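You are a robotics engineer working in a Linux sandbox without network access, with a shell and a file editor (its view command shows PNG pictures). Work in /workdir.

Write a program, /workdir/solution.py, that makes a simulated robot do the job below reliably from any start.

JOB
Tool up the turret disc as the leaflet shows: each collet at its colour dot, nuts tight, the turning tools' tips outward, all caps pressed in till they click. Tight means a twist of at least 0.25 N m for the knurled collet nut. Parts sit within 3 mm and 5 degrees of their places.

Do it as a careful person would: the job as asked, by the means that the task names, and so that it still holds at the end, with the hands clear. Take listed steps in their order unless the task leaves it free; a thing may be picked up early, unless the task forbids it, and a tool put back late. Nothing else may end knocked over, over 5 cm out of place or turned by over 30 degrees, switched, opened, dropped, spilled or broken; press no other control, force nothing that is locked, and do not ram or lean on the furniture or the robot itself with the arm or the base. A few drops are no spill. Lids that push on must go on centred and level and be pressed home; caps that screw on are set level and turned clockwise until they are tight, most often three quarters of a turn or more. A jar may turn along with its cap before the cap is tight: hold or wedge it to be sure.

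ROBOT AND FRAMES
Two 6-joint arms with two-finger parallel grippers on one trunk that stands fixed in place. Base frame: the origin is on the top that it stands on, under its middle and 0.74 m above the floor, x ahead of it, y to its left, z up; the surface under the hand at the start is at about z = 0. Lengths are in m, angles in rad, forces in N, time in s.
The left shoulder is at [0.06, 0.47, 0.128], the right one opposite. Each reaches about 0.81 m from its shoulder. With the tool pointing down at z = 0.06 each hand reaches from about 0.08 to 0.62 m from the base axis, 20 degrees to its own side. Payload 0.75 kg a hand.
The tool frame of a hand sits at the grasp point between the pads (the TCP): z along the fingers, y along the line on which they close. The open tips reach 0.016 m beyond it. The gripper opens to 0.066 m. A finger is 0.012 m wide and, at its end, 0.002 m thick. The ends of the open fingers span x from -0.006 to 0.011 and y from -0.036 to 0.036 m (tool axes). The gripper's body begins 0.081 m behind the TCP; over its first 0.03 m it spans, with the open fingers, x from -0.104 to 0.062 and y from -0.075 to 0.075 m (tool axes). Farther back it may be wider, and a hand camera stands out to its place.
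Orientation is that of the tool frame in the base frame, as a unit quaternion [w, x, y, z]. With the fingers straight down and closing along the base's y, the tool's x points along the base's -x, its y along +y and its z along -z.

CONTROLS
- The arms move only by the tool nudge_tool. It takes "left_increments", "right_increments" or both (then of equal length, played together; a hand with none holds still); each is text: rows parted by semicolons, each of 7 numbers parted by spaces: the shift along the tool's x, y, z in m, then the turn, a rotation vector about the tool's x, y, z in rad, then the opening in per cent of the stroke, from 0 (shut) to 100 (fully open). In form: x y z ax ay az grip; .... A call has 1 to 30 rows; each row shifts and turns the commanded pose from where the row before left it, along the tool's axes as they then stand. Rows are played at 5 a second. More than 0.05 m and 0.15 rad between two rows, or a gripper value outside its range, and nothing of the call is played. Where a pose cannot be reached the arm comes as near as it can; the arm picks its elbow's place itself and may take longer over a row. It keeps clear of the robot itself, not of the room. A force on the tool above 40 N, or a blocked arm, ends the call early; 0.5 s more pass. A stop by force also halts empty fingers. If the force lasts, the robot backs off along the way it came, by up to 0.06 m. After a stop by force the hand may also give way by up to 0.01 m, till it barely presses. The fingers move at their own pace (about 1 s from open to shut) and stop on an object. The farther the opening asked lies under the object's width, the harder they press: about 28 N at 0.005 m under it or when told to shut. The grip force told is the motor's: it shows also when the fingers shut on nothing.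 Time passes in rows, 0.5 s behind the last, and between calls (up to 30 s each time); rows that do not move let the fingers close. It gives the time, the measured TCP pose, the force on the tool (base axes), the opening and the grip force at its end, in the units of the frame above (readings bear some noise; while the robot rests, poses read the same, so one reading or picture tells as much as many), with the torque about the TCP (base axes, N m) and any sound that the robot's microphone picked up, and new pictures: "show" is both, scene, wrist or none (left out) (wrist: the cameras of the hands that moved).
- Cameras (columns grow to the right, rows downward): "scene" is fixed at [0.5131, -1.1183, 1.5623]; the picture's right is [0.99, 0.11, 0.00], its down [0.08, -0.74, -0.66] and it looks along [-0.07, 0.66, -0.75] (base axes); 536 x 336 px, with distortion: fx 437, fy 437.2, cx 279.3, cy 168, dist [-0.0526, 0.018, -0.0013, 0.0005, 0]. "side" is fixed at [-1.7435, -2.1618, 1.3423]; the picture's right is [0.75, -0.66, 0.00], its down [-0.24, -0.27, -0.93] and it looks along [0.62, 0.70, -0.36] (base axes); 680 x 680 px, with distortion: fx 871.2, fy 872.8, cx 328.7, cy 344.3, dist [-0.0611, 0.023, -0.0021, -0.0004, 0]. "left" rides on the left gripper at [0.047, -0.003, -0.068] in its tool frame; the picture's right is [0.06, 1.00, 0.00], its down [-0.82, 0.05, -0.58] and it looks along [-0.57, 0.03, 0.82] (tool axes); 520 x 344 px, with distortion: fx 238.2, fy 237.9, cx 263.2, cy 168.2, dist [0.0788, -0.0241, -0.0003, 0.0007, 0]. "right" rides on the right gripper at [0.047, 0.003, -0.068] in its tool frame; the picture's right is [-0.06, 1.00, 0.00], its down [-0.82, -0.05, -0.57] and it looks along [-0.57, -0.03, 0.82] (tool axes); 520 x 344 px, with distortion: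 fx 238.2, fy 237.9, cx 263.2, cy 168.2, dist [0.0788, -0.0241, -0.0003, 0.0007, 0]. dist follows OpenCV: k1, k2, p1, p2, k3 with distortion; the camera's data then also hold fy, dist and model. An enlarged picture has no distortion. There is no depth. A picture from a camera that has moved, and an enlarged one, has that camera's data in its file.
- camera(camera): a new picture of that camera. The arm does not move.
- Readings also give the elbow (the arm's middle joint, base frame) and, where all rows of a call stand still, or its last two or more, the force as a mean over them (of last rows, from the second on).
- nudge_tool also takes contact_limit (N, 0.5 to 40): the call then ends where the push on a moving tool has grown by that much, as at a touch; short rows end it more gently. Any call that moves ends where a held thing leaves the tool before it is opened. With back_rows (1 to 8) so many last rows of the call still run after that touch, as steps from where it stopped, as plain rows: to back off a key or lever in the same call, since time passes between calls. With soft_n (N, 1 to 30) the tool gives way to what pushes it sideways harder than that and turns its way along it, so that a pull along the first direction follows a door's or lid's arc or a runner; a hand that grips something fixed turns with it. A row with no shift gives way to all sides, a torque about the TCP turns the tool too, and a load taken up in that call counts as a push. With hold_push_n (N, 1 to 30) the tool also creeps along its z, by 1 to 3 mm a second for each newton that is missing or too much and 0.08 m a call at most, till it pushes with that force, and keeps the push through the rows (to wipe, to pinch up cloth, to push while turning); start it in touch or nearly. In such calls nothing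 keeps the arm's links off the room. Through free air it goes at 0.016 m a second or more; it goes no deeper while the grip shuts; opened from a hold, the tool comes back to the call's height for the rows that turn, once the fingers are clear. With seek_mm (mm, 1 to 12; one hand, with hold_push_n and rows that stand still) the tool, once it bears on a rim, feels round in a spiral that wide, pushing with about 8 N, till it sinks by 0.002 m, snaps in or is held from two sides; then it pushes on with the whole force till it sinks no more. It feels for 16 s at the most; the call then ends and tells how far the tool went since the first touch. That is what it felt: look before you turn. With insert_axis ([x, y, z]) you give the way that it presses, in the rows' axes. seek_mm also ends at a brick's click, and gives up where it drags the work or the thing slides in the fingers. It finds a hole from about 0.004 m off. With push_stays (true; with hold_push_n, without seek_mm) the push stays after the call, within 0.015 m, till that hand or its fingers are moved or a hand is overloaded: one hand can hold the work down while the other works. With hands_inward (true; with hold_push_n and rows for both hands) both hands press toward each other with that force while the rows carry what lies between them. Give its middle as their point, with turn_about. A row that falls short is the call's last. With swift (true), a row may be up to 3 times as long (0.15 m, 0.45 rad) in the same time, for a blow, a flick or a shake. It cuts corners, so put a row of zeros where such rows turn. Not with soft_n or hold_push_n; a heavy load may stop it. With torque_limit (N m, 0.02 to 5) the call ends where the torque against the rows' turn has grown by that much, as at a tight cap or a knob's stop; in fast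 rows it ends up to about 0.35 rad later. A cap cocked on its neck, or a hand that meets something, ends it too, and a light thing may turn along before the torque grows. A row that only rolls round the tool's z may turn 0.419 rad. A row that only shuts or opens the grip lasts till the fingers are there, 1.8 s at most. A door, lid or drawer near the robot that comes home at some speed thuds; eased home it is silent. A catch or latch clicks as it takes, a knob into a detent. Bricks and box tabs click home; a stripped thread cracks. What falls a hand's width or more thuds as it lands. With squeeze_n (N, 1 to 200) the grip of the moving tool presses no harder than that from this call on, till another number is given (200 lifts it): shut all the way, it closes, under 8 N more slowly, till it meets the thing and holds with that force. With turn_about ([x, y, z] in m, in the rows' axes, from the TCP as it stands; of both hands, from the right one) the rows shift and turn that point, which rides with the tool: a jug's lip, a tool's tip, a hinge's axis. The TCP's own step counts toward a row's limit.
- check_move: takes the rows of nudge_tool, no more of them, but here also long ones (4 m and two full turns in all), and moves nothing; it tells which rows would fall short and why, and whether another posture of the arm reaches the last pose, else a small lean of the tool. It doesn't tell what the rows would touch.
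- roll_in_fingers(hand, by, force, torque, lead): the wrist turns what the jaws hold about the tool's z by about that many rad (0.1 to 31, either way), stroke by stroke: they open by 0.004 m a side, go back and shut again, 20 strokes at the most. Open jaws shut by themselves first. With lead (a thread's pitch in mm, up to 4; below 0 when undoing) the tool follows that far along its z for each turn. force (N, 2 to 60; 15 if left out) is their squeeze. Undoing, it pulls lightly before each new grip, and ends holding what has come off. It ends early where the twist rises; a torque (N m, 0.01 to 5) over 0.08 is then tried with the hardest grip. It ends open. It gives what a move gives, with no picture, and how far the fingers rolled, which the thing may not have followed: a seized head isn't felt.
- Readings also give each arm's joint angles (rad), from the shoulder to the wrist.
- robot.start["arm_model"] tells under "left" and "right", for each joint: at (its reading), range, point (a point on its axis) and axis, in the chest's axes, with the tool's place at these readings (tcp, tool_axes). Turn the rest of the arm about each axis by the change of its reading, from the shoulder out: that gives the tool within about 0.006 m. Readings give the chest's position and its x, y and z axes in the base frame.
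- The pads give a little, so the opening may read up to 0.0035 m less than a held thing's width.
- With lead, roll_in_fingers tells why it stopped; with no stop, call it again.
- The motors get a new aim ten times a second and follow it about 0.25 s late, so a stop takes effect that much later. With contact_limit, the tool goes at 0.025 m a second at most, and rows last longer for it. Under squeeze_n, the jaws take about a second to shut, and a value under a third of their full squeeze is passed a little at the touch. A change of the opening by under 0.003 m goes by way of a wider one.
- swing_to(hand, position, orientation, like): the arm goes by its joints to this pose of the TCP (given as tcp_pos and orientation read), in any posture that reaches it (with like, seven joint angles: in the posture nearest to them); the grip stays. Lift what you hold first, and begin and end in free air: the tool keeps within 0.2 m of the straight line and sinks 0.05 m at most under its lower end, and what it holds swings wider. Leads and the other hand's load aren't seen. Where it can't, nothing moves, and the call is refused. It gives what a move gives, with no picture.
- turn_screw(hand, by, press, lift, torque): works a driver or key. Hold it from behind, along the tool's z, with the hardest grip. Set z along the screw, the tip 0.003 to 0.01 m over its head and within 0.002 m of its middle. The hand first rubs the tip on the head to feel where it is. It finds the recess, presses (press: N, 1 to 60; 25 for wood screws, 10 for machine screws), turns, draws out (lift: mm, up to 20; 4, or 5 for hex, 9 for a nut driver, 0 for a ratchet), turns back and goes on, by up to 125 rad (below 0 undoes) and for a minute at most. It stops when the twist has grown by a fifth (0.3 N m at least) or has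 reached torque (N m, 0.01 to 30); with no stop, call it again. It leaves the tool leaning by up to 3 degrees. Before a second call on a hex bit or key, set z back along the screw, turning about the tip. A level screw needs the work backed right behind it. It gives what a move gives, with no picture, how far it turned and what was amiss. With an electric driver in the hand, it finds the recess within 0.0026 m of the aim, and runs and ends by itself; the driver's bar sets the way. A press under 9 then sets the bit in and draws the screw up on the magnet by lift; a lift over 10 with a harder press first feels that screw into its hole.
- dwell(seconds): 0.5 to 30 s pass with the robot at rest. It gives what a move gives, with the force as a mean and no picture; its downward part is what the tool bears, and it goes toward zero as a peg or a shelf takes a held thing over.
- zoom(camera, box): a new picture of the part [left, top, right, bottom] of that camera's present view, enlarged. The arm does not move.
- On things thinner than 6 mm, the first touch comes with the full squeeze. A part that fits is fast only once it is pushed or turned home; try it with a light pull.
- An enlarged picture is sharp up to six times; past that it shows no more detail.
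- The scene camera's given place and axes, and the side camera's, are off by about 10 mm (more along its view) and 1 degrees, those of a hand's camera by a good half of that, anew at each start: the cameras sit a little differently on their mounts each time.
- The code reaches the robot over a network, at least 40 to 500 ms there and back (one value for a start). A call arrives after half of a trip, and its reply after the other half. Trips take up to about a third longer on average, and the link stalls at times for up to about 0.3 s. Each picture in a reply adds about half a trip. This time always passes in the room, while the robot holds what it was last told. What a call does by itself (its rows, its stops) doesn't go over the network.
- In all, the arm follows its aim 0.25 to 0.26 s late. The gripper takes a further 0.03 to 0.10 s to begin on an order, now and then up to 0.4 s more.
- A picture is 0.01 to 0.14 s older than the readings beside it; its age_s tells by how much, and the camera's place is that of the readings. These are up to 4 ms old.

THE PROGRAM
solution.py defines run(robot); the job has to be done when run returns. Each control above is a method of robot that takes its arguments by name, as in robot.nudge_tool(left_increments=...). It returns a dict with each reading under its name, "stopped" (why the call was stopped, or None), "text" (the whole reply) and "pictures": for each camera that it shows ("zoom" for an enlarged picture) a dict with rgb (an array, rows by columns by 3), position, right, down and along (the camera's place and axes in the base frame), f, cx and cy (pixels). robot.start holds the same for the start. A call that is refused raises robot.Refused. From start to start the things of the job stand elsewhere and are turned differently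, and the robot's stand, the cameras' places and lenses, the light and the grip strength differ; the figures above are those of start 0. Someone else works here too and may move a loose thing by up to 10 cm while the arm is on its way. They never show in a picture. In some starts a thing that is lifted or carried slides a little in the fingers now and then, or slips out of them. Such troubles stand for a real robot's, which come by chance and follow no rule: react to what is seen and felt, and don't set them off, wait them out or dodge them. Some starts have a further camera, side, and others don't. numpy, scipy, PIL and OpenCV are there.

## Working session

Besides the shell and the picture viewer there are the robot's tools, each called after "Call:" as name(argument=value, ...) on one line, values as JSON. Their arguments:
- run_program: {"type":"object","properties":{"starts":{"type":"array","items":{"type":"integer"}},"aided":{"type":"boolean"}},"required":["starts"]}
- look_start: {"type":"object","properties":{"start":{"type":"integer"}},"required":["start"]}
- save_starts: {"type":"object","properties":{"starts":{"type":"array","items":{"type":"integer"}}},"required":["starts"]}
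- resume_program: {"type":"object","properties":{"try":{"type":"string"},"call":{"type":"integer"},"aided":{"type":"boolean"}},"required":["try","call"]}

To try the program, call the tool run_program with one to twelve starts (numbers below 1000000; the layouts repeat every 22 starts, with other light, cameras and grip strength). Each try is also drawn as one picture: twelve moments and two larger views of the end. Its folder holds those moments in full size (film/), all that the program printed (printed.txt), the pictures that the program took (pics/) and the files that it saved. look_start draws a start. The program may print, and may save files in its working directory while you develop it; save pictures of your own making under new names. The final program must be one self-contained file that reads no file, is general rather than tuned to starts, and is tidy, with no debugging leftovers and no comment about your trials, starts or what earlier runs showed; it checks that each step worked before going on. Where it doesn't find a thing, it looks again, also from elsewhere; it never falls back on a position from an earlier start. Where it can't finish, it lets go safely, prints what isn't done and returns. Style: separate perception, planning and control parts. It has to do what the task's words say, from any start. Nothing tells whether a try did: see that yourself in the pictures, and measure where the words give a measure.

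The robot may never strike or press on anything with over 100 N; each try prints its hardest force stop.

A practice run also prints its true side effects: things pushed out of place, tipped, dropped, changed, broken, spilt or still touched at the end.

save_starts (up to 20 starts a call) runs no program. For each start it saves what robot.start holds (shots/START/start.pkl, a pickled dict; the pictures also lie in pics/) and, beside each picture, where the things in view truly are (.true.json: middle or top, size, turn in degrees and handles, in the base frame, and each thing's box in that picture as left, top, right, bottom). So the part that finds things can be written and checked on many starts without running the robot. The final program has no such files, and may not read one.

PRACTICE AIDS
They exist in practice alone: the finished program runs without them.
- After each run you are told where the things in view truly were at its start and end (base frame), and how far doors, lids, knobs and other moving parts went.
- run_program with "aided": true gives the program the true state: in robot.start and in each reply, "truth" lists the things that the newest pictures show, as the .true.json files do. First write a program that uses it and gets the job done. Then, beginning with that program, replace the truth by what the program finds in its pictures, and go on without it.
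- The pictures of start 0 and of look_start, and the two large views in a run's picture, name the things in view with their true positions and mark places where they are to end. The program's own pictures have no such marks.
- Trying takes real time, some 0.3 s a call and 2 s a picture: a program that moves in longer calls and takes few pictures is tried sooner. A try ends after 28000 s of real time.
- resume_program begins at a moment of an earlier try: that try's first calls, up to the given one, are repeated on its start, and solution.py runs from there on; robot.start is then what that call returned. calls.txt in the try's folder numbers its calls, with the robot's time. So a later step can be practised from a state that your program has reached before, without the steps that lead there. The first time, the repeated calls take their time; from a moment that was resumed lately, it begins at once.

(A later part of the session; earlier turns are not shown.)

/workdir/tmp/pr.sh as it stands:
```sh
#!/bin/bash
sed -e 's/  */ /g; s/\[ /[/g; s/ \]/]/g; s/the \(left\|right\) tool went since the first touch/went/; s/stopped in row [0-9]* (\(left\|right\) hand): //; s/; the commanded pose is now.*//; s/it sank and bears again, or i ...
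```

```bash
cd /workdir && wc -l src/*.py tmp/devlog.py tmp/e7.py && tmp/pr.sh 021_start111 | head -90
```

```text
   277 src/a_geometry.py
   113 src/b_kinematics.py
   194 src/c_view.py
   232 src/d_catalogue.py
    45 src/e_fitting.py
    55 src/f_calibration.py
    78 src/g_world.py
   182 src/h_search.py
    53 src/i_survey.py
    49 src/j_tracking.py
    93 src/k_clearance.py
   203 src/l_grasps.py
    69 src/m_lookout.py
   178 src/n_routes.py
    26 src/o_strokes.py
   200 src/p_arm.py
   129 src/q_scout.py
    92 src/r_handling.py
   127 src/s_fitter.py
    72 src/t_job.py
   111 tmp/devlog.py
    25 tmp/e7.py
  2603 total
[126] y 5 touch at 1.0, depth 3.3, model clearance -1.0 [-0. 1. 0.] [-1.3 1.4 12.2]
[139] y 15 touch at 5.1, depth 12.4, model clearance -0.3 [-0. 1. 0.] [-1.9 -3.3 11.7]
[153] y 27 touch at 12.1, depth 28.4, model clearance 1.8 [0. 1. -0.] [-2. 0.6 11.4]
[165] y 40 touch at 17.2, depth 40.3, model clearance 3.7 [0. 1. -0.] [-0.7 0.9 7.4]
[175] y 54 touch at 22.4, depth 52.8, model clearance 5.5 [-0. 1. 0.] [-4.4 -9.2 8.2]
[190] +x 5 touch at 8.3, depth 4.0, model clearance -0.9 [-1. -0. -0.] [-1. 2.2 8.8]
[203] +x 15 touch at 10.3, depth 14.3, model clearance -1.2 [-1. 0. 0.] [0.4 -4.2 8.1]
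[216] +x 27 touch at 13.2, depth 27.8, model clearance -1.6 [-1. 0. 0.] [-0.8 2.9 4.3]
[229] +x 40 touch at 15.7, depth 41.4, model clearance -2.3 [-1. -0. 0.] [1.2 5.3 -0.2]
[241] +x 54 touch at 19.8, depth 53.4, model clearance -0.5 [-1. 0. -0.] [0.3 1.3 7.5]
[259] -x 5 touch at 2.5, depth 4.5, model clearance -0.0 [1. 0. -0.] [-3.3 -7. 14.1]
[272] -x 15 touch at 5.7, depth 13.8, model clearance 1.6 [1. -0. 0.] [-2.6 -3.3 10.5]
[283] -x 27 touch at 11.1, depth 27.0, model clearance 4.6 [1. -0. 0.] [-0.5 2.6 5.7]
[295] -x 40 touch at 15.6, depth 39.1, model clearance 5.9 [1. -0. 0.] [-2.1 -4.2 9.5]
[306] -x 54 touch at 21.2, depth 53.4, model clearance 9.7 [1. -0. 0.] [-1. -4.2 10.6]
[309] pick orange cap [353.9 258.1 49.3] up 1.0 l p0 h13 w52 c0.0 o66
[311] pre 0.77 [-0. 0.1 -0.4]
[322] grabbed gap 50.6 [0.6 -0.4 -0.1 0.5 0.2 0.6]
[326] insert the orange cap in the middle l p0 h13 w52 c0.1 o66
[328] held 0.59/150 [-0.3 0.3 0.1] [-0.3 0.2 -0.]
[330] seat disc 0.59/207 [0.8 -0.3 0.6]
[341] lower True -0.6,-0.7,12 -1.0,-0.6,14 1.3,0.3,13(1) -0.2,-0.4,10 -0.7,-0.2,14 -0.5,0.4,8 -0.2,0.2,3 -0.3,0.2,3(2) -0.2,0.0,3(4) 0.1,-0.0,3(2)
[342] snap 
[348] done 0.71/178 h2.1 [0.9 -0.4] tilt 0.6
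[348] pick blue cap [122.3 288. 12.] up 1.0 l p-9 h16 w32 c0.0 o48
[350] pre 0.77 [0.9 0.6 0.3]
the blue cap at station 3: the fingers shut to 0 mm on the blue cap
[393] pick blue cap [35.5 272.5 12.4] up 1.0 l p-9 h16 w32 c0.0 o48
[396] pre 0.84 [-0. -0.5 0.2]
[402] grabbed gap 30.2 [-0.5 -0.8 0. 0.1 0. -0.]
[405] insert the blue cap at station 3 l p-9 h16 w32 c0.4 o48
[407] held 0.65/85 [1.4 -0. 1.4] [-0. 0.3 0.]
[409] seat disc 0.71/85 [0.9 -0.1 0.5]
[417] lower True -1.8,-1.2,16 -0.1,-1.0,12 -0.3,-0.8,17 0.6,-0.3,19 -0.8,0.2,10 0.2,0.2,10 0.2,-0.2,7 0.4,0.2,4 0.4,0.0,1(3)
[418] snap 
[424] done 0.71/121 h3.2 [1. -0.1] tilt 0.1
the blue cap at station 3: the blue cap does not sit right
[459] pick blue cap [268.6 -52.3 73.4] up -1.0 l p160 h11 w18 c0.1 o34
[462] pre 0.60 [0.5 0.5 -0.2]
the blue cap at station 3: the fingers shut to 30 mm on the blue cap
[513] pick blue cap [268.5 -52.6 73.7] up -1.0 l p160 h11 w18 c0.1 o34
[516] pre 0.62 [0.8 0.5 -0.2]
the blue cap at station 3: the fingers shut to 0 mm on the blue cap
[566] pick blue cap [268.6 -52.4 73.6] up -1.0 l p160 h11 w18 c0.1 o34
[569] pre 0.60 [0.4 0.7 -0.2]
the blue cap at station 3: the fingers shut to 0 mm on the blue cap
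[619] pick blue cap [268.5 -52.5 73.8] up -1.0 l p160 h11 w18 c0.1 o34
[622] pre 0.58 [0.6 0.6 -0.2]
the blue cap at station 3: the fingers shut to 0 mm on the blue cap
[673] pick blue cap [268.4 -52.6 74.4] up -1.0 l p160 h11 w18 c0.1 o34
[676] pre 0.55 [0.5 1. -0.3]
the blue cap at station 3: something keeps the left hand from the blue cap
[719] pick blue cap [268.6 -52.4 73.9] up -1.0 l p160 h11 w18 c0.1 o34
[722] pre 0.58 [0.3 0.7 -0.3]
the blue cap at station 3: something keeps the left hand from the blue cap
[764] pick blue cap [268.6 -52.5 73.4] up -1.0 l p160 h11 w18 c0.1 o34
[767] pre 0.58 [0.8 0.7 -0.1]
the blue cap at station 3: the fingers shut to 0 mm on the blue cap
[819] pick blue cap [268.5 -52.5 73.6] up -1.0 l p160 h11 w18 c0.1 o34
[822] pre 0.61 [0.8 0.7 -0.1]
the blue cap at station 3: the fingers shut to 0 mm on the blue cap
[872] pick blue cap [268.5 -52.6 74.1] up -1.0 l p160 h11 w18 c0.1 o34
[875] pre 0.58 [0.5 0.8 -0.3]
the blue cap at station 3: something keeps the left hand from the blue cap
Traceback (most recent call last):
 File "solution.py", line 2645, in run
 for step in STEPS[sum(t.fitted for t in W.things):15]: job.do(step)
 ~~~~~~^^^^^^
 File "solution.py", line 2555, in <lambda>
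 new=lambda *a,**k: f(old,*a,**k)
 ~^^^^^^^^^^^^
 File "solution.py", line 2588, in _
 checkpoint(s.crew,'%s %d'%(step.kind.name,step.number)); savelog(); return old(s,step)
 ~~~^^^^^^^^
 File "solution.py", line 2505, in do
 raise Trouble(f"{step} could not be fitted")
<run_path>.Trouble: the blue cap at station 3 could not be fitted
```

```bash
cd /workdir && cat src/a_geometry.py src/b_kinematics.py src/c_view.py
```

```text
import copy
import itertools
import math
from collections import Counter
from functools import cached_property, lru_cache
from typing import NamedTuple

import cv2
import numpy as np
from scipy.spatial import ConvexHull
from scipy.spatial.transform import Rotation

MM = 0.001
DEG = math.pi / 180
X_AXIS, Y_AXIS, UP = np.eye(3)
POINTING_DOWN = np.diag([-1.0, 1, -1, 1])


# =============================================================================
# Geometry
# =============================================================================

def unit(v):
    v = np.asarray(v, float)
    return v / np.maximum(np.linalg.norm(v, axis=-1, keepdims=True), 1e-12)


def rot(vector):
    """Rotation matrix of a rotation vector."""
    return cv2.Rodrigues(np.asarray(vector, float))[0]


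def rotvec(matrix):
    return Rotation.from_matrix(matrix).as_rotvec()


def pose(position=(0, 0, 0), axes=np.eye(3)):
    frame = np.eye(4)
    frame[:3, :3] = axes
    frame[:3, 3] = position
    return frame


def shift(x=0.0, y=0.0, z=0.0):
    return pose((x, y, z))


def turn(axis, angle):
    return pose(axes=rot(np.asarray(axis, float) * angle))


def twist(values):
    """Pose from a shift and a rotation vector."""
    return pose(values[:3], rot(values[3:6]))


def untwist(frame):
    return np.concatenate([frame[:3, 3], rotvec(frame[:3, :3])])


def inverse(frame):
    return pose(-frame[:3, :3].T @ frame[:3, 3], frame[:3, :3].T)


def adjoint(frame):
    """Takes a small twist given in the frame to the same motion given in its parent."""
    axes = frame[:3, :3]
    return np.block([[axes, np.cross(frame[:3, 3], axes, axisb=0, axisc=0)], [np.zeros((3, 3)), axes]])


def apply(frame, points):
    return np.asarray(points) @ frame[:3, :3].T + frame[:3, 3]


def angle_between(a, b):
    return math.acos(np.clip(unit(a) @ unit(b), -1, 1))


def wrap(angle, period=2 * math.pi):
    return (angle + period / 2) % period - period / 2


def ramp(value, start, end):
    """0 up to start, then growing with the square to 1 at end."""
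    return np.maximum((value - start) / (end - start), 0) ** 2


def blend(a, b, share):
    """The pose that lies a share of the way along the straight line from a to b."""
    return a @ twist(untwist(inverse(a) @ b) * share)


def swing(a, b):
    """Smallest rotation that takes direction a to direction b."""
    axis = np.cross(unit(a), unit(b))
    if np.linalg.norm(axis) < 1e-9:
        axis = np.cross(a, X_AXIS if abs(unit(a)[0]) < 0.9 else Y_AXIS)
    return rot(unit(axis) * angle_between(a, b))


def heading(frame):
    return math.atan2(frame[1, 0], frame[0, 0])


def rectangle(half_x, half_y, corner=0.0):
    """Anticlockwise outline, with its corners cut off if asked."""
    x, y, c = half_x, half_y, corner
    if not corner:
        return np.array([(x, y), (-x, y), (-x, -y), (x, -y)])
    return np.array([(x, y - c), (x - c, y), (c - x, y), (-x, y - c),
                     (-x, c - y), (c - x, -y), (x - c, -y), (x, c - y)])


def regular(sides, apothem):
    angles = (np.arange(sides) + 0.5) * 2 * math.pi / sides
    return np.column_stack([np.cos(angles), np.sin(angles)]) * apothem / math.cos(math.pi / sides)


class Solid:
    """A convex piece of a body: its faces' planes, and points along its edges."""

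    def __init__(self, corners, colour, spacing):
        hull = ConvexHull(corners)
        planes = np.unique(np.round(hull.equations, 6), axis=0)
        self.normals, self.offsets = planes[:, :3], -planes[:, 3]
        self.corners = corners[hull.vertices]
        self.colour = colour
        skin = [self.corners]
        for face, (ends, beside) in enumerate(zip(hull.simplices, hull.neighbors)):
            for k, other in enumerate(beside):
                if other > face and hull.equations[face, :3] @ hull.equations[other, :3] < 0.999:
                    a, b = corners[np.delete(ends, k)]
                    skin.append(np.linspace(a, b, int(np.linalg.norm(b - a) / spacing) + 2)[1:-1])
        self.skin = np.vstack(skin)


class Shape:
    """A body as convex solids plus points along the edges that a camera can see.

    The builders take millimetres; everything stored is in metres.
    """

    def __init__(self, spacing=2.0):
        self.spacing = spacing
        self.edges = np.zeros((0, 13))   # point, tangent, the two faces' normals, weight
        self.cones = []                  # round faces, whose outline depends on the view
        self.solids = []
        self.colour = "steel"

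    def in_colour(self, colour):
        """Set the colour of the solids that are added next."""
        self.colour = colour
        return self

    def _add(self, points, tangents, normal_a, normal_b, weight):
        columns = np.broadcast_arrays(points * MM, tangents, normal_a, normal_b)
        rows = np.hstack(columns + (np.full((len(points), 1), weight),))
        self.edges = np.vstack([self.edges, rows])

    def line(self, start, end, normal_a, normal_b, weight=1.0):
        start, end = np.asarray(start, float), np.asarray(end, float)
        count = max(1, round(np.linalg.norm(end - start) / self.spacing))
        steps = (np.arange(count)[:, None] + 0.5) / count
        self._add(start + steps * (end - start), unit(end - start), unit(normal_a), unit(normal_b), weight)
        return self

    def outline(self, corners, z, weight=1.0):
        """A polygon drawn on, or cut into, an upward face."""
        for a, b in zip(corners, np.roll(corners, -1, axis=0)):
            self.line((*a, z), (*b, z), UP, UP, weight)
        return self

    def circle(self, radius, z, centre=(0, 0), faces=((0, 1), (0, 1)), weight=1.0):
        """A ring edge; faces gives the (radial, axial) normals on its two sides."""
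        count = max(16, round(2 * math.pi * radius / self.spacing))
        angles = np.arange(count) * 2 * math.pi / count
        radial = np.column_stack([np.cos(angles), np.sin(angles), np.zeros(count)])
        normals = [unit(radial * out + UP * up) for out, up in faces]
        self._add(radial * radius + (*centre, z), np.cross(UP, radial), *normals, weight)
        return self

    def solid(self, corners):
        self.solids.append(Solid(np.asarray(corners, float) * MM, self.colour, 1.5 * self.spacing * MM))
        return self

    def box(self, xs, ys, zs):
        return self.solid(list(itertools.product(xs, ys, zs)))

    def prism(self, corners, bottom, top, weight=1.0, foot=1.0):
        corners = np.asarray(corners, float)
        following = np.roll(corners, -1, axis=0)
        sides = unit(np.cross(np.pad(following - corners, ((0, 0), (0, 1))), UP))
        for i, (a, b) in enumerate(zip(corners, following)):
            self.line((*a, top), (*b, top), UP, sides[i], weight)
            if foot:
                self.line((*a, bottom), (*b, bottom), -UP, sides[i], weight * foot)
            self.line((*a, bottom), (*a, top), sides[i - 1], sides[i], weight)
        return self.solid([(*c, z) for c in corners for z in (bottom, top)])

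    def lathe(self, profile, centre=(0, 0), weight=1.0):
        """A convex turned body; profile lists (radius, z) from the bottom up."""
        profile = np.asarray(profile, float)
        steps = np.diff(profile, axis=0)
        normals = np.vstack([(0, -1), unit(steps[:, ::-1] * (1, -1)), (0, 1)])
        for i, (radius, z) in enumerate(profile):
            self.circle(radius, z, centre, normals[i:i + 2], weight)
        for a, b, normal in zip(profile, profile[1:], normals[1:]):
            count = round(np.linalg.norm(b - a) / self.spacing)
            if count:
                along = a + (np.arange(count)[:, None] + 0.5) / count * (b - a)
                self.cones.append((along * MM, normal, np.array([*centre, 0]) * MM, weight))
        ring = regular(16, 0.99)
        return self.solid([(*(c * radius + centre), z) for radius, z in profile for c in ring])

    @cached_property
    def corners(self):
        return np.vstack([solid.corners for solid in self.solids])

    @cached_property
    def skin(self):
        return np.vstack([solid.skin for solid in self.solids])

    @cached_property
    def bounds(self):
        return np.array([self.corners.min(axis=0), self.corners.max(axis=0)])

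    @cached_property
    def middle(self):
        return self.bounds.mean(axis=0)

    @cached_property
    def radius(self):
        return np.linalg.norm(self.corners - self.middle, axis=1).max()

    def hides(self, points, eye, margin=0.0):
        """Whether the body, grown by margin, lies between the eye and each point."""
        rays = eye - points
        lengths = np.linalg.norm(rays, axis=1)
        rays = rays / lengths[:, None]
        hidden = np.zeros(len(points), bool)
        for solid in self.solids:
            slope = solid.normals @ rays.T
            slope[np.abs(slope) < 1e-9] = 1e-9
            reach = (solid.offsets[:, None] + margin - solid.normals @ points.T) / slope
            enter = np.where(slope < 0, reach, 0).max(axis=0, initial=0)
            leave = np.where(slope > 0, reach, lengths).min(axis=0)
            leave = np.minimum(leave, lengths)
            hidden |= leave - enter > 1.5 * MM
        return hidden

    @cached_property
    def planes(self):
        """All solids' planes, padded to the same number for each."""
        most = max(len(solid.offsets) for solid in self.solids)
        return np.array([np.resize(np.column_stack([solid.normals, solid.offsets]), (most, 4)) for solid in self.solids])

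    def distance_to(self, points):
        """About how far each point is from the body; negative inside."""
        return (self.planes[..., :3] @ points.T - self.planes[..., 3:]).max(axis=1).min(axis=0)

    def seen_from(self, eye):
        """Points, tangents and weights of the edges that are visible from the eye."""
        sight = unit(eye - self.edges[:, :3])
        facing = np.maximum((sight * self.edges[:, 6:9]).sum(1), (sight * self.edges[:, 9:12]).sum(1))
        rows = [self.edges[facing > 0.03][:, [0, 1, 2, 3, 4, 5, 12]]]
        for along, (out, up), centre, weight in self.cones:
            x, y, z = eye - centre
            radius, height = along[0]
            cosine = (out * radius - up * (z - height)) / (out * math.hypot(x, y) + 1e-12)
            if abs(cosine) < 1:
                for angle in math.atan2(y, x) + np.array([1, -1]) * math.acos(cosine):
                    radial = np.array([math.cos(angle), math.sin(angle), 0])
                    points = centre + along[:, :1] * radial + along[:, 1:] * UP
                    rows.append(np.hstack([points, np.tile([*(out * UP - up * radial), weight], (len(points), 1))]))
        rows = np.vstack(rows)
        rows = rows[~self.hides(rows[:, :3], eye)]
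        return rows[:, :3], rows[:, 3:6], rows[:, 6]
# =============================================================================
# Geometry: the arms
# =============================================================================

class Chain:
    """One arm's kinematics, and the calibration that turns readings into true poses."""

    # Joint offsets, joint sag per N m, then the camera's shift and turn on its mount.
    ERROR_SPREAD = np.array([1 * DEG, 0.5 * DEG, 0.5 * DEG, 3 * DEG, 2 * DEG, 3 * DEG]
                            + [0.001 * DEG, 0.05 * DEG, 0.1 * DEG, 0.3 * DEG, 0.3 * DEG, 0.3 * DEG]
                            + [4 * MM, 4 * MM, 8 * MM, 0.5 * DEG, 0.5 * DEG, 0.5 * DEG])

    def __init__(self, start, side):
        model = start["arm_model"][side]
        joints = [0, 1, 3, 4, 5, 6]
        points = np.array(model["point"])[joints] + start["chest position"]
        mirror = math.copysign(1, model["axis"][0][2])
        self.side = side
        self.signs = np.array([mirror, 1, 1, mirror, 1, mirror])
        self.limits = np.sort(np.array(model["range"])[joints] * self.signs[:, None], axis=1)
        self.shoulder = points[1]
        self.upper = np.linalg.norm(points[2] - points[1])
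        self.fore = np.linalg.norm(points[4] - points[2])
        self.hand = np.linalg.norm(np.add(model["tcp"], start["chest position"]) - points[4])
        elbow = points[2] - points[1]
        outward = rot(UP * mirror * model["at"][0]) @ X_AXIS
        self.crank = math.atan2(elbow @ outward, elbow[2]) - model["at"][1]
        self.mount = inverse(self.read_tool(start)) @ View(start["pictures"][side]).frame
        self.errors = np.zeros(len(self.ERROR_SPREAD))
        self.calibrated = False
        self.camera_gains = np.ones(3, np.float32)

    def read_tool(self, reply):
        w, x, y, z = reply[self.side + "_orientation"]
        return pose(reply[self.side + "_tcp_pos"], Rotation.from_quat([x, y, z, w]).as_matrix())

    def read_joints(self, reply):
        return np.delete(reply[self.side + "_joint angles"], 2) * self.signs

    def links(self, q):
        """A point on each joint's axis, the axes, and the tool's pose."""
        yawed = rot(UP * q[0])
        elbow = self.shoulder + yawed @ rot(Y_AXIS * (q[1] + self.crank))[:, 2] * self.upper
        fore = yawed @ rot(Y_AXIS * (q[1] + q[2]))
        wrist = elbow + fore[:, 2] * self.fore
        rolled = fore @ rot(UP * q[3])
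        tool = rolled @ rot(Y_AXIS * q[4]) @ rot(UP * q[5])
        points = np.array([self.shoulder, self.shoulder, elbow, wrist, wrist, wrist])
        axes = np.array([UP, yawed[:, 1], yawed[:, 1], fore[:, 2], rolled[:, 1], tool[:, 2]])
        return points, axes, pose(wrist + tool[:, 2] * self.hand, tool)

    def stretch(self, tools):
        """How far the wrist is from the shoulder, as a share of the straight arm."""
        wrists = tools[..., :3, 3] - tools[..., :3, 2] * self.hand - self.shoulder
        return np.linalg.norm(wrists, axis=-1) / (self.upper + self.fore)

    def joints_for(self, tools):
        """Joint angles for one or many poses, elbow up and wrist unflipped; the nearest if out of reach."""
        x, y, z = np.moveaxis(tools[..., :3, 3] - tools[..., :3, 2] * self.hand - self.shoulder, -1, 0)
        span = np.clip(self.stretch(tools), 0.02, 1 - 1e-6) * (self.upper + self.fore)
        slope = np.arctan2(np.hypot(x, y), z)
        upper = slope - np.arccos((span ** 2 + self.upper ** 2 - self.fore ** 2) / (2 * span * self.upper))
        fore = slope + np.arccos((span ** 2 + self.fore ** 2 - self.upper ** 2) / (2 * span * self.fore))
        yaw = np.arctan2(y, x)
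        across = np.stack([-np.sin(yaw), np.cos(yaw), 0 * yaw], axis=-1)
        along = np.stack([np.cos(yaw) * np.sin(fore), np.sin(yaw) * np.sin(fore), np.cos(fore)], axis=-1)
        wrist = np.stack([np.cross(across, along), across, along], axis=-2) @ tools[..., :3, :3]
        return np.stack([yaw, upper - self.crank, fore - upper + self.crank,
                         np.arctan2(wrist[..., 1, 2], wrist[..., 0, 2]), np.arccos(np.clip(wrist[..., 2, 2], -1, 1)),
                         np.arctan2(wrist[..., 2, 1], -wrist[..., 2, 0])], axis=-1)

    def strain(self, tools):
        """How awkward each pose is for the arm; infinite where it should not go."""
        q, stretch = self.joints_for(tools), self.stretch(tools)
        inside = ((q > self.limits[:, 0] + 0.12) & (q < self.limits[:, 1] - 0.12)).all(axis=-1)
        possible = inside & (stretch < 0.98) & (q[..., 4] > 14 * DEG) & (np.abs(q[..., 0]) < 2.2)
        cost = (ramp(stretch, 0.91, 0.98) * 2 + ramp(q[..., 4], 40 * DEG, 14 * DEG) * 2
                + ramp(np.abs(q[..., 3]), 0.8, 2.9) * 2 + ramp(np.abs(q[..., 5]), 0.5, 2.9) * 0.6)
        return np.where(possible, cost, np.inf)

    def correction(self, q, errors):
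        """The motion, in the base frame, from the pose that is read to the true one."""
        points, axes, tool = self.links(q)
        shoulder, elbow, wrist = points[1:4]
        centres = np.array([shoulder, 0.4 * shoulder + 0.6 * elbow, 0.65 * elbow + 0.35 * wrist,
                            0.15 * elbow + 0.85 * wrist, 0.75 * wrist + 0.25 * tool[:3, 3],
                            apply(tool, (-0.01, 0, -0.09))])
        weights = np.array([0, 7.7, 3.1, 4.0, 2.0, 6.4])
        carried = np.cumsum(weights[::-1])[::-1, None]
        moments = np.cumsum((centres * weights[:, None])[::-1], axis=0)[::-1] - points * carried
        torques = moments[:, 0] * axes[:, 1] - moments[:, 1] * axes[:, 0]
        motion = np.eye(4)
        for point, axis, angle in zip(points, axes, errors[:6] + errors[6:12] * torques):
            turned = rot(axis * angle)
            motion = motion @ pose(point - turned @ point, turned)
        return motion

    def true_tool(self, read, q):
        return self.correction(q, self.errors) @ read

    def true_mount(self, errors=None):
        return self.mount @ twist((self.errors if errors is None else errors)[12:])

    def true_camera(self, read, q, errors=None):
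        errors = self.errors if errors is None else errors
        return self.correction(q, errors) @ read @ twist(errors[12:])

    def reading_for(self, true):
        """The pose that must be read for the tool to be truly at the given one."""
        read = true
        for _ in range(3):
            read = inverse(self.correction(self.joints_for(read), self.errors)) @ true
        return read
# =============================================================================
# Perception: pictures and edge fitting
# =============================================================================

COLOURS = ["table", "grey", "white", "steel", "black", "red", "orange", "yellow", "gold", "green", "blue"]
TABLE_COLOUR = np.array([70, 112, 113], np.float32)


class View:
    """A picture with its lens; frame is the camera's pose (right, down, along)."""

    def __init__(self, picture):
        self.rgb = np.ascontiguousarray(picture["rgb"], np.uint8)
        self.height, self.width = self.rgb.shape[:2]
        self.focal = np.array([picture["f"], picture.get("fy", picture["f"])], float)
        self.centre = np.array([picture["cx"], picture["cy"]], float)
        self.dist = np.array(picture.get("dist", np.zeros(5)), float)
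        axes = np.column_stack([picture["right"], picture["down"], picture["along"]])
        self.frame = pose(picture["position"], Rotation.from_matrix(axes).as_matrix())
        self.blocked = np.zeros((self.height, self.width), bool)
        self.gains = np.ones(3, np.float32)

    @cached_property
    def tones(self):
        return cv2.GaussianBlur(np.log(self.rgb.astype(np.float32) + 25), (0, 0), 0.7)

    def project(self, points):
        """Pixels of points that are given in the camera's frame."""
        xy = points[..., :2] / np.maximum(points[..., 2:], 1e-3)
        x, y = xy[..., 0], xy[..., 1]
        k1, k2, p1, p2, _ = self.dist
        r2 = np.minimum(x * x + y * y, 2.5)
        scale = 1 + k1 * r2 + k2 * r2 * r2
        bent = np.stack([x * scale + 2 * p1 * x * y + p2 * (r2 + 2 * x * x),
                         y * scale + 2 * p2 * x * y + p1 * (r2 + 2 * y * y)], axis=-1)
        return bent * self.focal + self.centre

    def pixels(self, points):
        return self.project(apply(inverse(self.frame), points))

    def rays(self, pixels):
        """Directions in the camera's frame, scaled to unit depth."""
        lens = np.array([[self.focal[0], 0, self.centre[0]], [0, self.focal[1], self.centre[1]], [0, 0, 1]])
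        xy = cv2.undistortPoints(np.asarray(pixels, float).reshape(-1, 1, 2), lens, self.dist)[:, 0]
        return np.column_stack([xy, np.ones(len(xy))])

    def on_level(self, pixels, z):
        """Where the rays through the pixels meet the level plane at height z."""
        rays = self.rays(pixels) @ self.frame[:3, :3].T
        eye = self.frame[:3, 3]
        return eye + rays * ((z - eye[2]) / np.minimum(rays[:, 2], -1e-3))[:, None]

    def shows(self, pixels, border=2):
        u, v = np.rint(np.clip(pixels, -1e4, 1e4)).astype(int).T
        inside = (u >= border) & (v >= border) & (u < self.width - border) & (v < self.height - border)
        return inside & ~self.blocked[np.clip(v, 0, self.height - 1), np.clip(u, 0, self.width - 1)]

    @cached_property
    def grain(self):
        """The edge strength that plain surfaces show."""
        steps = np.linalg.norm(self.tones[::3, 2:] - self.tones[::3, :-2], axis=2)[~self.blocked[::3, 1:-1]] / 2
        return max(0.008, 1.3 * np.median(steps))

    def edge_profiles(self, pixels, normals, reach):
        """Edge strength along each normal, from -reach to reach pixels."""
        steps = np.arange(-reach - 1, reach + 2)[None, :, None]
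        total = 0
        for aside in (-1.2, 0, 1.2):
            spots = pixels[:, None] + steps * normals[:, None] + aside * (normals[:, ::-1] * (1, -1))[:, None]
            total = total + cv2.remap(self.tones, spots.astype(np.float32), None, cv2.INTER_LINEAR,
                                      borderMode=cv2.BORDER_REPLICATE)
        return np.linalg.norm(total[:, 2:] - total[:, :-2], axis=2) / 6

    @cached_property
    def edge_maps(self):
        """For each of eight directions, how surely an edge runs that way near each pixel."""
        smooth = cv2.GaussianBlur(self.tones, (0, 0), 0.7)
        blur = max(1.0, self.focal[0] / 300)
        dx, dy = cv2.Sobel(smooth, -1, 1, 0) / 8, cv2.Sobel(smooth, -1, 0, 1) / 8
        xx, yy, xy = (dx * dx).sum(2), (dy * dy).sum(2), (dx * dy).sum(2)
        strength = np.sqrt(xx + yy)
        direction = 0.5 * np.arctan2(2 * xy, xx - yy)
        floor = 1.3 * self.grain
        quality = np.clip((strength - floor) / (strength + floor), 0, 1) * ~self.blocked
        return np.array([cv2.GaussianBlur(quality * np.cos(direction - k * math.pi / 8) ** 8, (0, 0), blur) * blur ** 0.7
                         for k in range(8)], np.float32)

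    def box_round(self, pixels, most_zoom):
        """A part of the picture, of its own proportions, that holds the pixels."""
        size = np.array([self.width, self.height])
        low, high = pixels.min(axis=0) - 4, pixels.max(axis=0) + 4
        span = size * np.clip(((high - low) / size).max(), 1 / most_zoom, 1)
        corner = np.clip((low + high - span) / 2, 0, size - span)
        return [int(value) for value in (*corner, *(corner + span))]

    def silhouette(self, solid, frame, floor):
        """Corner pixels of the area that a solid covers above a level, or None if it is out of sight."""
        spots = apply(frame, solid.skin)
        spots = apply(inverse(self.frame), spots[spots[:, 2] > floor])
        spots = spots[np.abs(spots[:, :2]).max(axis=1) < 3 * spots[:, 2]]
        return cv2.convexHull(np.rint(self.project(spots)).astype(np.int32)) if len(spots) > 2 else None

    def paint(self, bodies, floor=-np.inf):
        """A picture of the colour numbers that these (shape, pose) would show; 0 where there is none."""
        canvas = np.zeros((self.height, self.width), np.uint8)
        for shape, frame in bodies:
            eye = apply(inverse(frame), self.frame[:3, 3])
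            for solid in sorted(shape.solids, key=lambda s: -(s.normals @ eye - s.offsets).max()):
                corners = self.silhouette(solid, frame, floor)
                if corners is not None:
                    cv2.fillConvexPoly(canvas, corners, COLOURS.index(solid.colour))
        return canvas

    def table_colour(self):
        hue, saturation, value = cv2.split(cv2.cvtColor(self.rgb, cv2.COLOR_RGB2HSV))
        return self.rgb[(abs(hue - 90.0) < 12) & (saturation > 60) & (value > 50) & ~self.blocked]

    @cached_property
    def colours(self):
        """For each colour's name, the pixels that may be of that colour."""
        rgb = cv2.GaussianBlur(self.rgb, (0, 0), 0.7) * self.gains
        hsv = cv2.cvtColor(np.clip(rgb, 0, 255).astype(np.uint8), cv2.COLOR_RGB2HSV)
        hue, saturation, value = cv2.split(hsv)
        table = (hue > 80) & (hue < 99) & (saturation > 62) & (value > 38)
        pale = saturation < 62
        yellow = (hue > 16) & (hue < 36) & (saturation > 110) & (value > 45)
        return {"table": table, "yellow": yellow, "gold": yellow,
                "red": ((hue < 6) | (hue > 172)) & (saturation > 110) & (value > 60),
                "orange": (hue >= 6) & (hue <= 16) & (saturation > 140) & (value > 80),
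                "green": (hue > 54) & (hue < 78) & (saturation > 95) & (value > 45),
                "blue": (hue > 101) & (hue < 125) & (saturation > 105) & (value > 55),
                "black": ~table & (value < 92) & ((saturation < 105) | (value < 45)),
                "white": pale & (value > 125), "grey": pale & (value > 55), "steel": pale & (value > 55)}


class HandView(View):
    """A hand camera's picture, placed by the arm's calibration, with the fingers masked out."""

    def __init__(self, picture, chain, reply):
        super().__init__(picture)
        self.chain = chain
        self.read_frame = self.frame
        self.joints = chain.read_joints(reply)
        self.gap = reply[chain.side + "_finger_gap"]
        self.relocate()

    def relocate(self):
        self.frame = self.chain.true_camera(self.read_frame, self.joints)
        self.gains = self.chain.camera_gains
        fingers = self.paint([(finger_shape(round(self.gap / MM, 1)), self.frame @ inverse(self.chain.true_mount()))])
        margin = int(self.focal[0] / (110 if self.chain.calibrated else 22))
        self.blocked = cv2.dilate(fingers, np.ones((2 * margin + 1, 2 * margin + 1))) > 0
        self.__dict__.pop("colours", None)


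def outline_in(view, shape, in_camera, others=()):
    """The shape's visible edge points with their pixels, picture normals and weights.

    others lists (shape, pose in the camera) of things that may stand in the way.
    """
    points, tangents, weights = shape.seen_from(inverse(in_camera)[:3, 3])
    spots = apply(in_camera, points)
    pixels = view.project(spots)
    steps = view.project(apply(in_camera, points + tangents * 1e-4)) - pixels
    keep = view.shows(pixels) & (spots[:, 2] > 0.01)
    middle = apply(in_camera, shape.middle)
    for other, frame in others:
        centre = apply(frame, other.middle)
        nearest = middle * np.clip(centre @ middle / (middle @ middle), 0, 1)
        if np.linalg.norm(centre - nearest) < other.radius + shape.radius:
            back = inverse(frame)
            keep[keep] = ~other.hides(apply(back, spots[keep]), back[:3, 3])
    return points[keep], pixels[keep], unit(steps[keep, ::-1] * (1, -1)), weights[keep]


def match_edges(view, shape, in_camera, reach, others=()):
    """For each visible edge point, the picture's best edge within reach pixels.

    Returns the points, their normals, the matched pixels, the matches' weights
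    and the points' own weights.
    """
    points, pixels, normals, weights = outline_in(view, shape, in_camera, others)
    if not len(points):
        return points, normals, pixels, weights, weights
    reach = max(2, int(round(reach)))
    strength = view.edge_profiles(pixels, normals, reach + 1)
    left, middle, right = strength[:, :-2], strength[:, 1:-1], strength[:, 2:]
    offsets = np.arange(-reach, reach + 1)
    quality = np.clip((middle - view.grain) / (middle + view.grain), 0, 1) * ((middle >= left) & (middle > right))
    best = np.argmax(quality * np.exp(-0.5 * (offsets / (0.7 * reach)) ** 2), axis=1)
    pick = np.arange(len(points)), best
    fine = 0.5 * (left - right)[pick] / np.minimum((left - 2 * middle + right)[pick], -1e-6)
    found = pixels + normals * (offsets[best] + np.clip(fine, -0.5, 0.5))[:, None]
    return points, normals, found, weights * quality[pick] * view.shows(found), weights
```

```bash
cd /workdir && cat src/d_catalogue.py
```

```text
# =============================================================================
# The job's things (sizes in millimetres, each part from its foot up)
# =============================================================================

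HUB_HEIGHT = 8.5
DISC_LEVEL = 59.8
COLLET_STATIONS = {"red": 2, "yellow": 4, "green": 7}


def station(number, radius=101.7, height=0.0):
    """A station's place on the disc's face, with x pointing outward."""
    return turn(UP, (number - 1) * 45 * DEG) @ shift(radius * MM, 0, height * MM)


def dot(colour):
    return station(COLLET_STATIONS[colour], 46, HUB_HEIGHT)


def disc_shape():
    shape = Shape(4.0).in_colour("grey").prism(regular(8, 133.2), -40, 0, foot=0)
    shape.prism(regular(8, 78), 0, HUB_HEIGHT, foot=0).circle(21, HUB_HEIGHT)
    shape.spacing = 2.5
    for number in range(1, 9):
        shape.circle(10.2, 0, station(number)[:2, 3] / MM)
    for colour in COLLET_STATIONS:
        shape.circle(8.6, HUB_HEIGHT, dot(colour)[:2, 3] / MM, weight=2)
    return shape


def plate_shape():
    shape = Shape(4.0).in_colour("white").prism(rectangle(78.6, 118.9), -36.5, 0, foot=0.3)
    for centre in itertools.product((-42.1, 42.1), (-82.2, 0, 82.2)):
        shape.circle(10.5, 0, centre)
    return shape


def leaflet_shape():
    shape, face = Shape(8.0).in_colour("white"), (-260, 0, 143)
    corners = np.array([(0, -210, 0), (0, 210, 0), (143, 210, 260), (143, -210, 260)])
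    for a, b in zip(corners, np.roll(corners, -1, axis=0)):
        shape.line(a, b, face, face)
    return shape.solid([*corners, (195, -210, 0), (195, 210, 0)])


def mast_shape():
    shape = Shape(6.0).in_colour("grey").lathe([(52, 0), (52, 45)]).in_colour("black").lathe([(45, 45), (34, 115)])
    return shape.solid([(x + back, y, z) for back, z, size in ((0, 100, 22), (-190, 700, 60)) for x, y in regular(8, size)])


def arm_base_shape():
    shape = Shape(5.0).in_colour("black").prism(regular(8, 100), 0, 8).lathe([(66, 8), (63, 80)])
    return shape.lathe([(52, 80), (45, 150)]).box((-185, -60), (-55, 55), (0, 62))


PAD_X = 3.0 * MM
TIP_Z = 16.0 * MM
PAD = shift(PAD_X, 0, TIP_Z - 5 * MM)


@lru_cache(maxsize=None)
def finger_shape(gap):
    """Both fingers in the tool's frame; the edges are those that the camera sees of open ones."""
    shape = Shape(2.0).in_colour("black")
    tip = [(8.1, 0, 16), (8.1, 1.7, 16), (-1.7, 0, 16), (-1.7, 1.7, 16)]
    middle = [(18.9, 3, -29), (18.9, 15.2, -29), (-9.5, 0, -29), (-9.5, 14, -29)]
    root = [(26, 4, -68), (26, 21, -68), (-16, 0, -68), (-16, 21, -68)]
    for side in (1, -1):
        a, b, c = ((np.array(ring) + (0, gap / 2, 0)) * (1, side, 1) for ring in (tip, middle, root))
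        shape.line(a[1], b[1], -UP, -UP).line(a[2], b[2], -UP, -UP)
        shape.line(a[0], a[2], -UP, -UP, 4).line(a[0], a[1], -UP, -UP, 4)
        shape.solid([*a, *b]).solid([*b, *c])
    return shape


@lru_cache(maxsize=None)
def hand_shape(gap):
    """The whole hand, its body a little larger than it is."""
    shape = Shape(5.0).box((-26, 33), (-79, 79), (-109, -66)).box((20, 66), (-22, 22), (-100, -61))
    shape.box((-119, -50), (-31, 31), (-146, -84)).box((-60, 39), (-39, 39), (-235, -95))
    shape.solids += finger_shape(gap).solids
    return shape


def cap_shape(colour, stem, neck, head, top, bevel):
    shape = Shape(2.0).in_colour(colour).lathe([(stem, 0), (stem, neck)])
    return shape.lathe([(head, neck), (head, top - bevel), (head - bevel, top)])


def holder_shape(colour):
    shape = Shape(2.5).lathe([(9, 0), (9, 32)], weight=0.5)
    return shape.in_colour(colour).prism(rectangle(23, 23, 2.5), 32, 50)


def collet_shape(colour, mouth):
    shape = Shape(1.5).lathe([(9.5, 0), (12.5, 23.8)], weight=0.5)
    return shape.in_colour(colour).lathe([(12.5, 23.8), (12.5, 33.2), (11.55, 35)]).circle(mouth, 35)


def drill_shape(colour, radius, length, point):
    shape = Shape(2.0).in_colour(colour).lathe([(radius, 0), (radius, length - point)])
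    return shape.solid([(x, y, length - point) for x, y in regular(8, radius * 0.9)] + [(0, 0, length)])


def nut_shape():
    shape = Shape(2.0).in_colour("black").lathe([(20.5, 0), (20.5, 25.1), (19.7, 26)])
    return shape.circle(9.2, 26).circle(16, 0, faces=((0, -1), (0, -1)))


def turning_tool_shape(colour, insert):
    shape = Shape(1.5).in_colour(colour).box((-6, 6), (-6, 6), (0, 66)).box((0, 13.5), (-6, 6), (54, 66))
    corners = np.array([(-6, 0, 0), (6, 0, 0), (6, 0, 54), (13.5, 0, 54), (13.5, 0, 66), (-6, 0, 66)])
    faces, side = [-UP, X_AXIS, -UP, X_AXIS, UP, -X_AXIS], 6 * Y_AXIS
    for i, (a, b) in enumerate(zip(corners, np.roll(corners, -1, axis=0))):
        shape.line(a + side, b + side, faces[i], side).line(a - side, b - side, faces[i], -side)
        shape.line(a - side, a + side, faces[i - 1], faces[i])
    return shape.in_colour("gold").prism(insert, 66, 70).circle(1.9, 70, (11.7, 0), weight=0.5)


class Band(NamedTuple):
    """A stretch of a part's axis that the fingers can take: round, or flat on `sides` sides."""
    bottom: float
    top: float
    width: float
    sides: int = 0
    cost: float = 0.0


class Kind:
    """A sort of thing.

    symmetry is how often it looks the same in a turn about its axis (0: always).
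    rests lists the (tilt, spin) in degrees at which it can lie on a level surface.
    """

    def __init__(self, name, shape, colour, symmetry, rests=((0, 0),), bands=(), level=None):
        self.name, self.shape, self.colour, self.symmetry, self.bands = name, shape, colour, symmetry, bands
        self.rests = []
        for tilt, spin in rests:
            tipped = turn(Y_AXIS, tilt * DEG) @ turn(UP, spin * DEG)
            x, y, _ = apply(tipped, shape.middle)
            height = -apply(tipped, shape.corners)[:, 2].min() if level is None else level
            self.rests.append(shift(-x, -y, height) @ tipped)
        self.level = self.rests[0][2, 3]
        self.stands = np.ptp(shape.corners[shape.corners[:, 2] < MM, 0]) > 15 * MM

    def twins(self, frame, round_count=24):
        """The poses that look the same as the given one."""
        count = self.symmetry or round_count
        return np.array([frame @ turn(UP, 2 * math.pi * k / count) for k in range(count)])

    def headings(self, rest, step):
        """The turns about the vertical that give different looks to a resting pose."""
        upright = abs(rest[2, 2]) > 0.99
        if upright and not self.symmetry:
            return [0.0]
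        return np.arange(0, 2 * math.pi / (self.symmetry if upright else 1) - 1e-6, step)


def tilts(*angles):
    return [(angle, 0) for angle in angles]


DISC = Kind("disc", disc_shape(), "grey", 1, level=DISC_LEVEL * MM)
PLATE = Kind("plate", plate_shape(), "white", 2)
RACK = Kind("rack", Shape(3.0).in_colour("white").prism(rectangle(60.1, 117.9), -29, 0, foot=0.3), "white", 2)
LEAFLET = Kind("leaflet", leaflet_shape(), "white", 1)
MAST = Kind("mast", mast_shape(), "black", 1)
ARM_BASE = Kind("arm base", arm_base_shape(), "black", 1)

BLUE_CAP = Kind("blue cap", cap_shape("blue", 8.8, 13.5, 16, 24.1, 1.55), "blue", 0,
                tilts(0, 62.6, 90, 180), [Band(13.5, 22.5, 32), Band(0, 13.5, 18, cost=1)])
ORANGE_CAP = Kind("orange cap", cap_shape("orange", 19.9, 10.4, 26, 22.8, 2.1), "orange", 0,
                  tilts(0, 60, 90, 180), [Band(10.4, 21, 52), Band(0, 10.4, 39.8, cost=1)])
CAPS = (BLUE_CAP, ORANGE_CAP)
FLANGE, SHANK = Band(32, 50, 46, 4), Band(0, 32, 18, cost=3)
COLLET_HOLDER = Kind("collet holder", holder_shape("steel").lathe([(16, 50), (16, 73), (15.1, 74)]).circle(13, 74),
                     "steel", 4,
                     tilts(0, 66.4, 90, 108, 180), [FLANGE, Band(50, 73, 32, cost=1.5), SHANK])
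TURNING_HOLDER = Kind("turning holder", holder_shape("black").prism(rectangle(16, 16), 50, 74).outline(rectangle(7.2, 7.2), 74),
                      "black", 4, tilts(0, 66.4, 90, 106, 180), [FLANGE, Band(50, 74, 32, 4), SHANK])
COLLETS = {colour: Kind(colour + " collet", collet_shape(colour, mouth), colour, 0, tilts(0, 86, 180),
                        [Band(22, 34, 25), Band(0, 20, 22.5, cost=2)])
           for colour, mouth in (("red", 5.2), ("yellow", 6.2), ("green", 7.2))}
SPOT_DRILL = Kind("spot drill", drill_shape("gold", 4, 66, 4), "gold", 0, tilts(0, 90), [Band(0, 62, 8)])
TWIST_DRILL = Kind("twist drill", drill_shape("black", 5, 76, 3), "black", 0, tilts(0, 90), [Band(0, 73, 10)])
REAMER = Kind("reamer", drill_shape("steel", 6, 74, 1), "steel", 0, tilts(0, 90), [Band(0, 73, 12)])
NUT = Kind("nut", nut_shape(), "black", 0, tilts(0, 90, 180), [Band(0, 25, 41.5)])
NUT_OPENING = 54
NUT_LEAD = 1.7
TOOL_RESTS = [(0, 0), (90, 90), (90, -90), (90, 180), (76, 0)]
TOOL_BANDS = [Band(0, 65, 12, 4)]
FACING_TOOL = Kind("facing tool", turning_tool_shape("black", [(23.1, 0), (12, 5.7), (1.9, 0), (12, -5.7)]), "black", 1,
                   TOOL_RESTS, TOOL_BANDS)
THREADING_TOOL = Kind("threading tool", turning_tool_shape("steel", [(21.5, 0), (7.2, 5.9), (7.2, -5.9)]), "steel", 1,
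                      TOOL_RESTS, TOOL_BANDS)

# The rack has one row of holes for the collets and one for the tools: where a thing's foot is in each.
RACK_SLOTS = {kind: [shift(-33 * MM, y * MM, -9 * MM) for y in (-75, 0, 75)] for kind in COLLETS.values()}
RACK_SLOTS.update({kind: [shift(32.5 * MM, y * MM, -25 * MM) for y in (-96, -48, 0, 48, 96)]
                   for kind in (SPOT_DRILL, TWIST_DRILL, REAMER, FACING_TOOL, THREADING_TOOL)})


class Step(NamedTuple):
    """One part's fitting: its station (0: the middle), and its foot's height above the disc there.

    entry is how far it is let in, and proud how much of that is left when its own weight has done its part.
    """
    kind: Kind
    number: int
    height: float
    entry: float
    proud: float = 0.0
    seat: Kind = DISC

    @property
    def place(self):
        return station(self.number, height=self.height) if self.number else shift(z=self.height * MM)

    def __str__(self):
        return f"the {self.kind.name} " + (f"at station {self.number}" if self.number else "in the middle")


DRILLS = {"green": REAMER, "yellow": TWIST_DRILL, "red": SPOT_DRILL}
STEPS = ([Step(ORANGE_CAP, 0, -1.9, 10.4, 3)]
         + [Step(BLUE_CAP, number, -13.5, 13.5, 3) for number in (3, 6, 8)]
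         + [Step(COLLET_HOLDER, number, -32, 32) for number in (4, 2, 7)]
         + [Step(TURNING_HOLDER, number, -32, 32) for number in (5, 1)]
         + [Step(COLLETS[colour], COLLET_STATIONS[colour], 18.4, 24, 0, COLLET_HOLDER) for colour in COLLETS]
         + [Step(DRILLS[colour], COLLET_STATIONS[colour], 18, 35.4, 0, COLLETS[colour]) for colour in COLLETS]
         + [Step(NUT, number, 31, 66, 5.5, COLLET_HOLDER) for number in (7, 4, 2)]
         + [Step(FACING_TOOL, 1, 18, 24, 0, TURNING_HOLDER), Step(THREADING_TOOL, 5, 18, 24, 0, TURNING_HOLDER)])
PARTS = [step.kind for step in STEPS]
```

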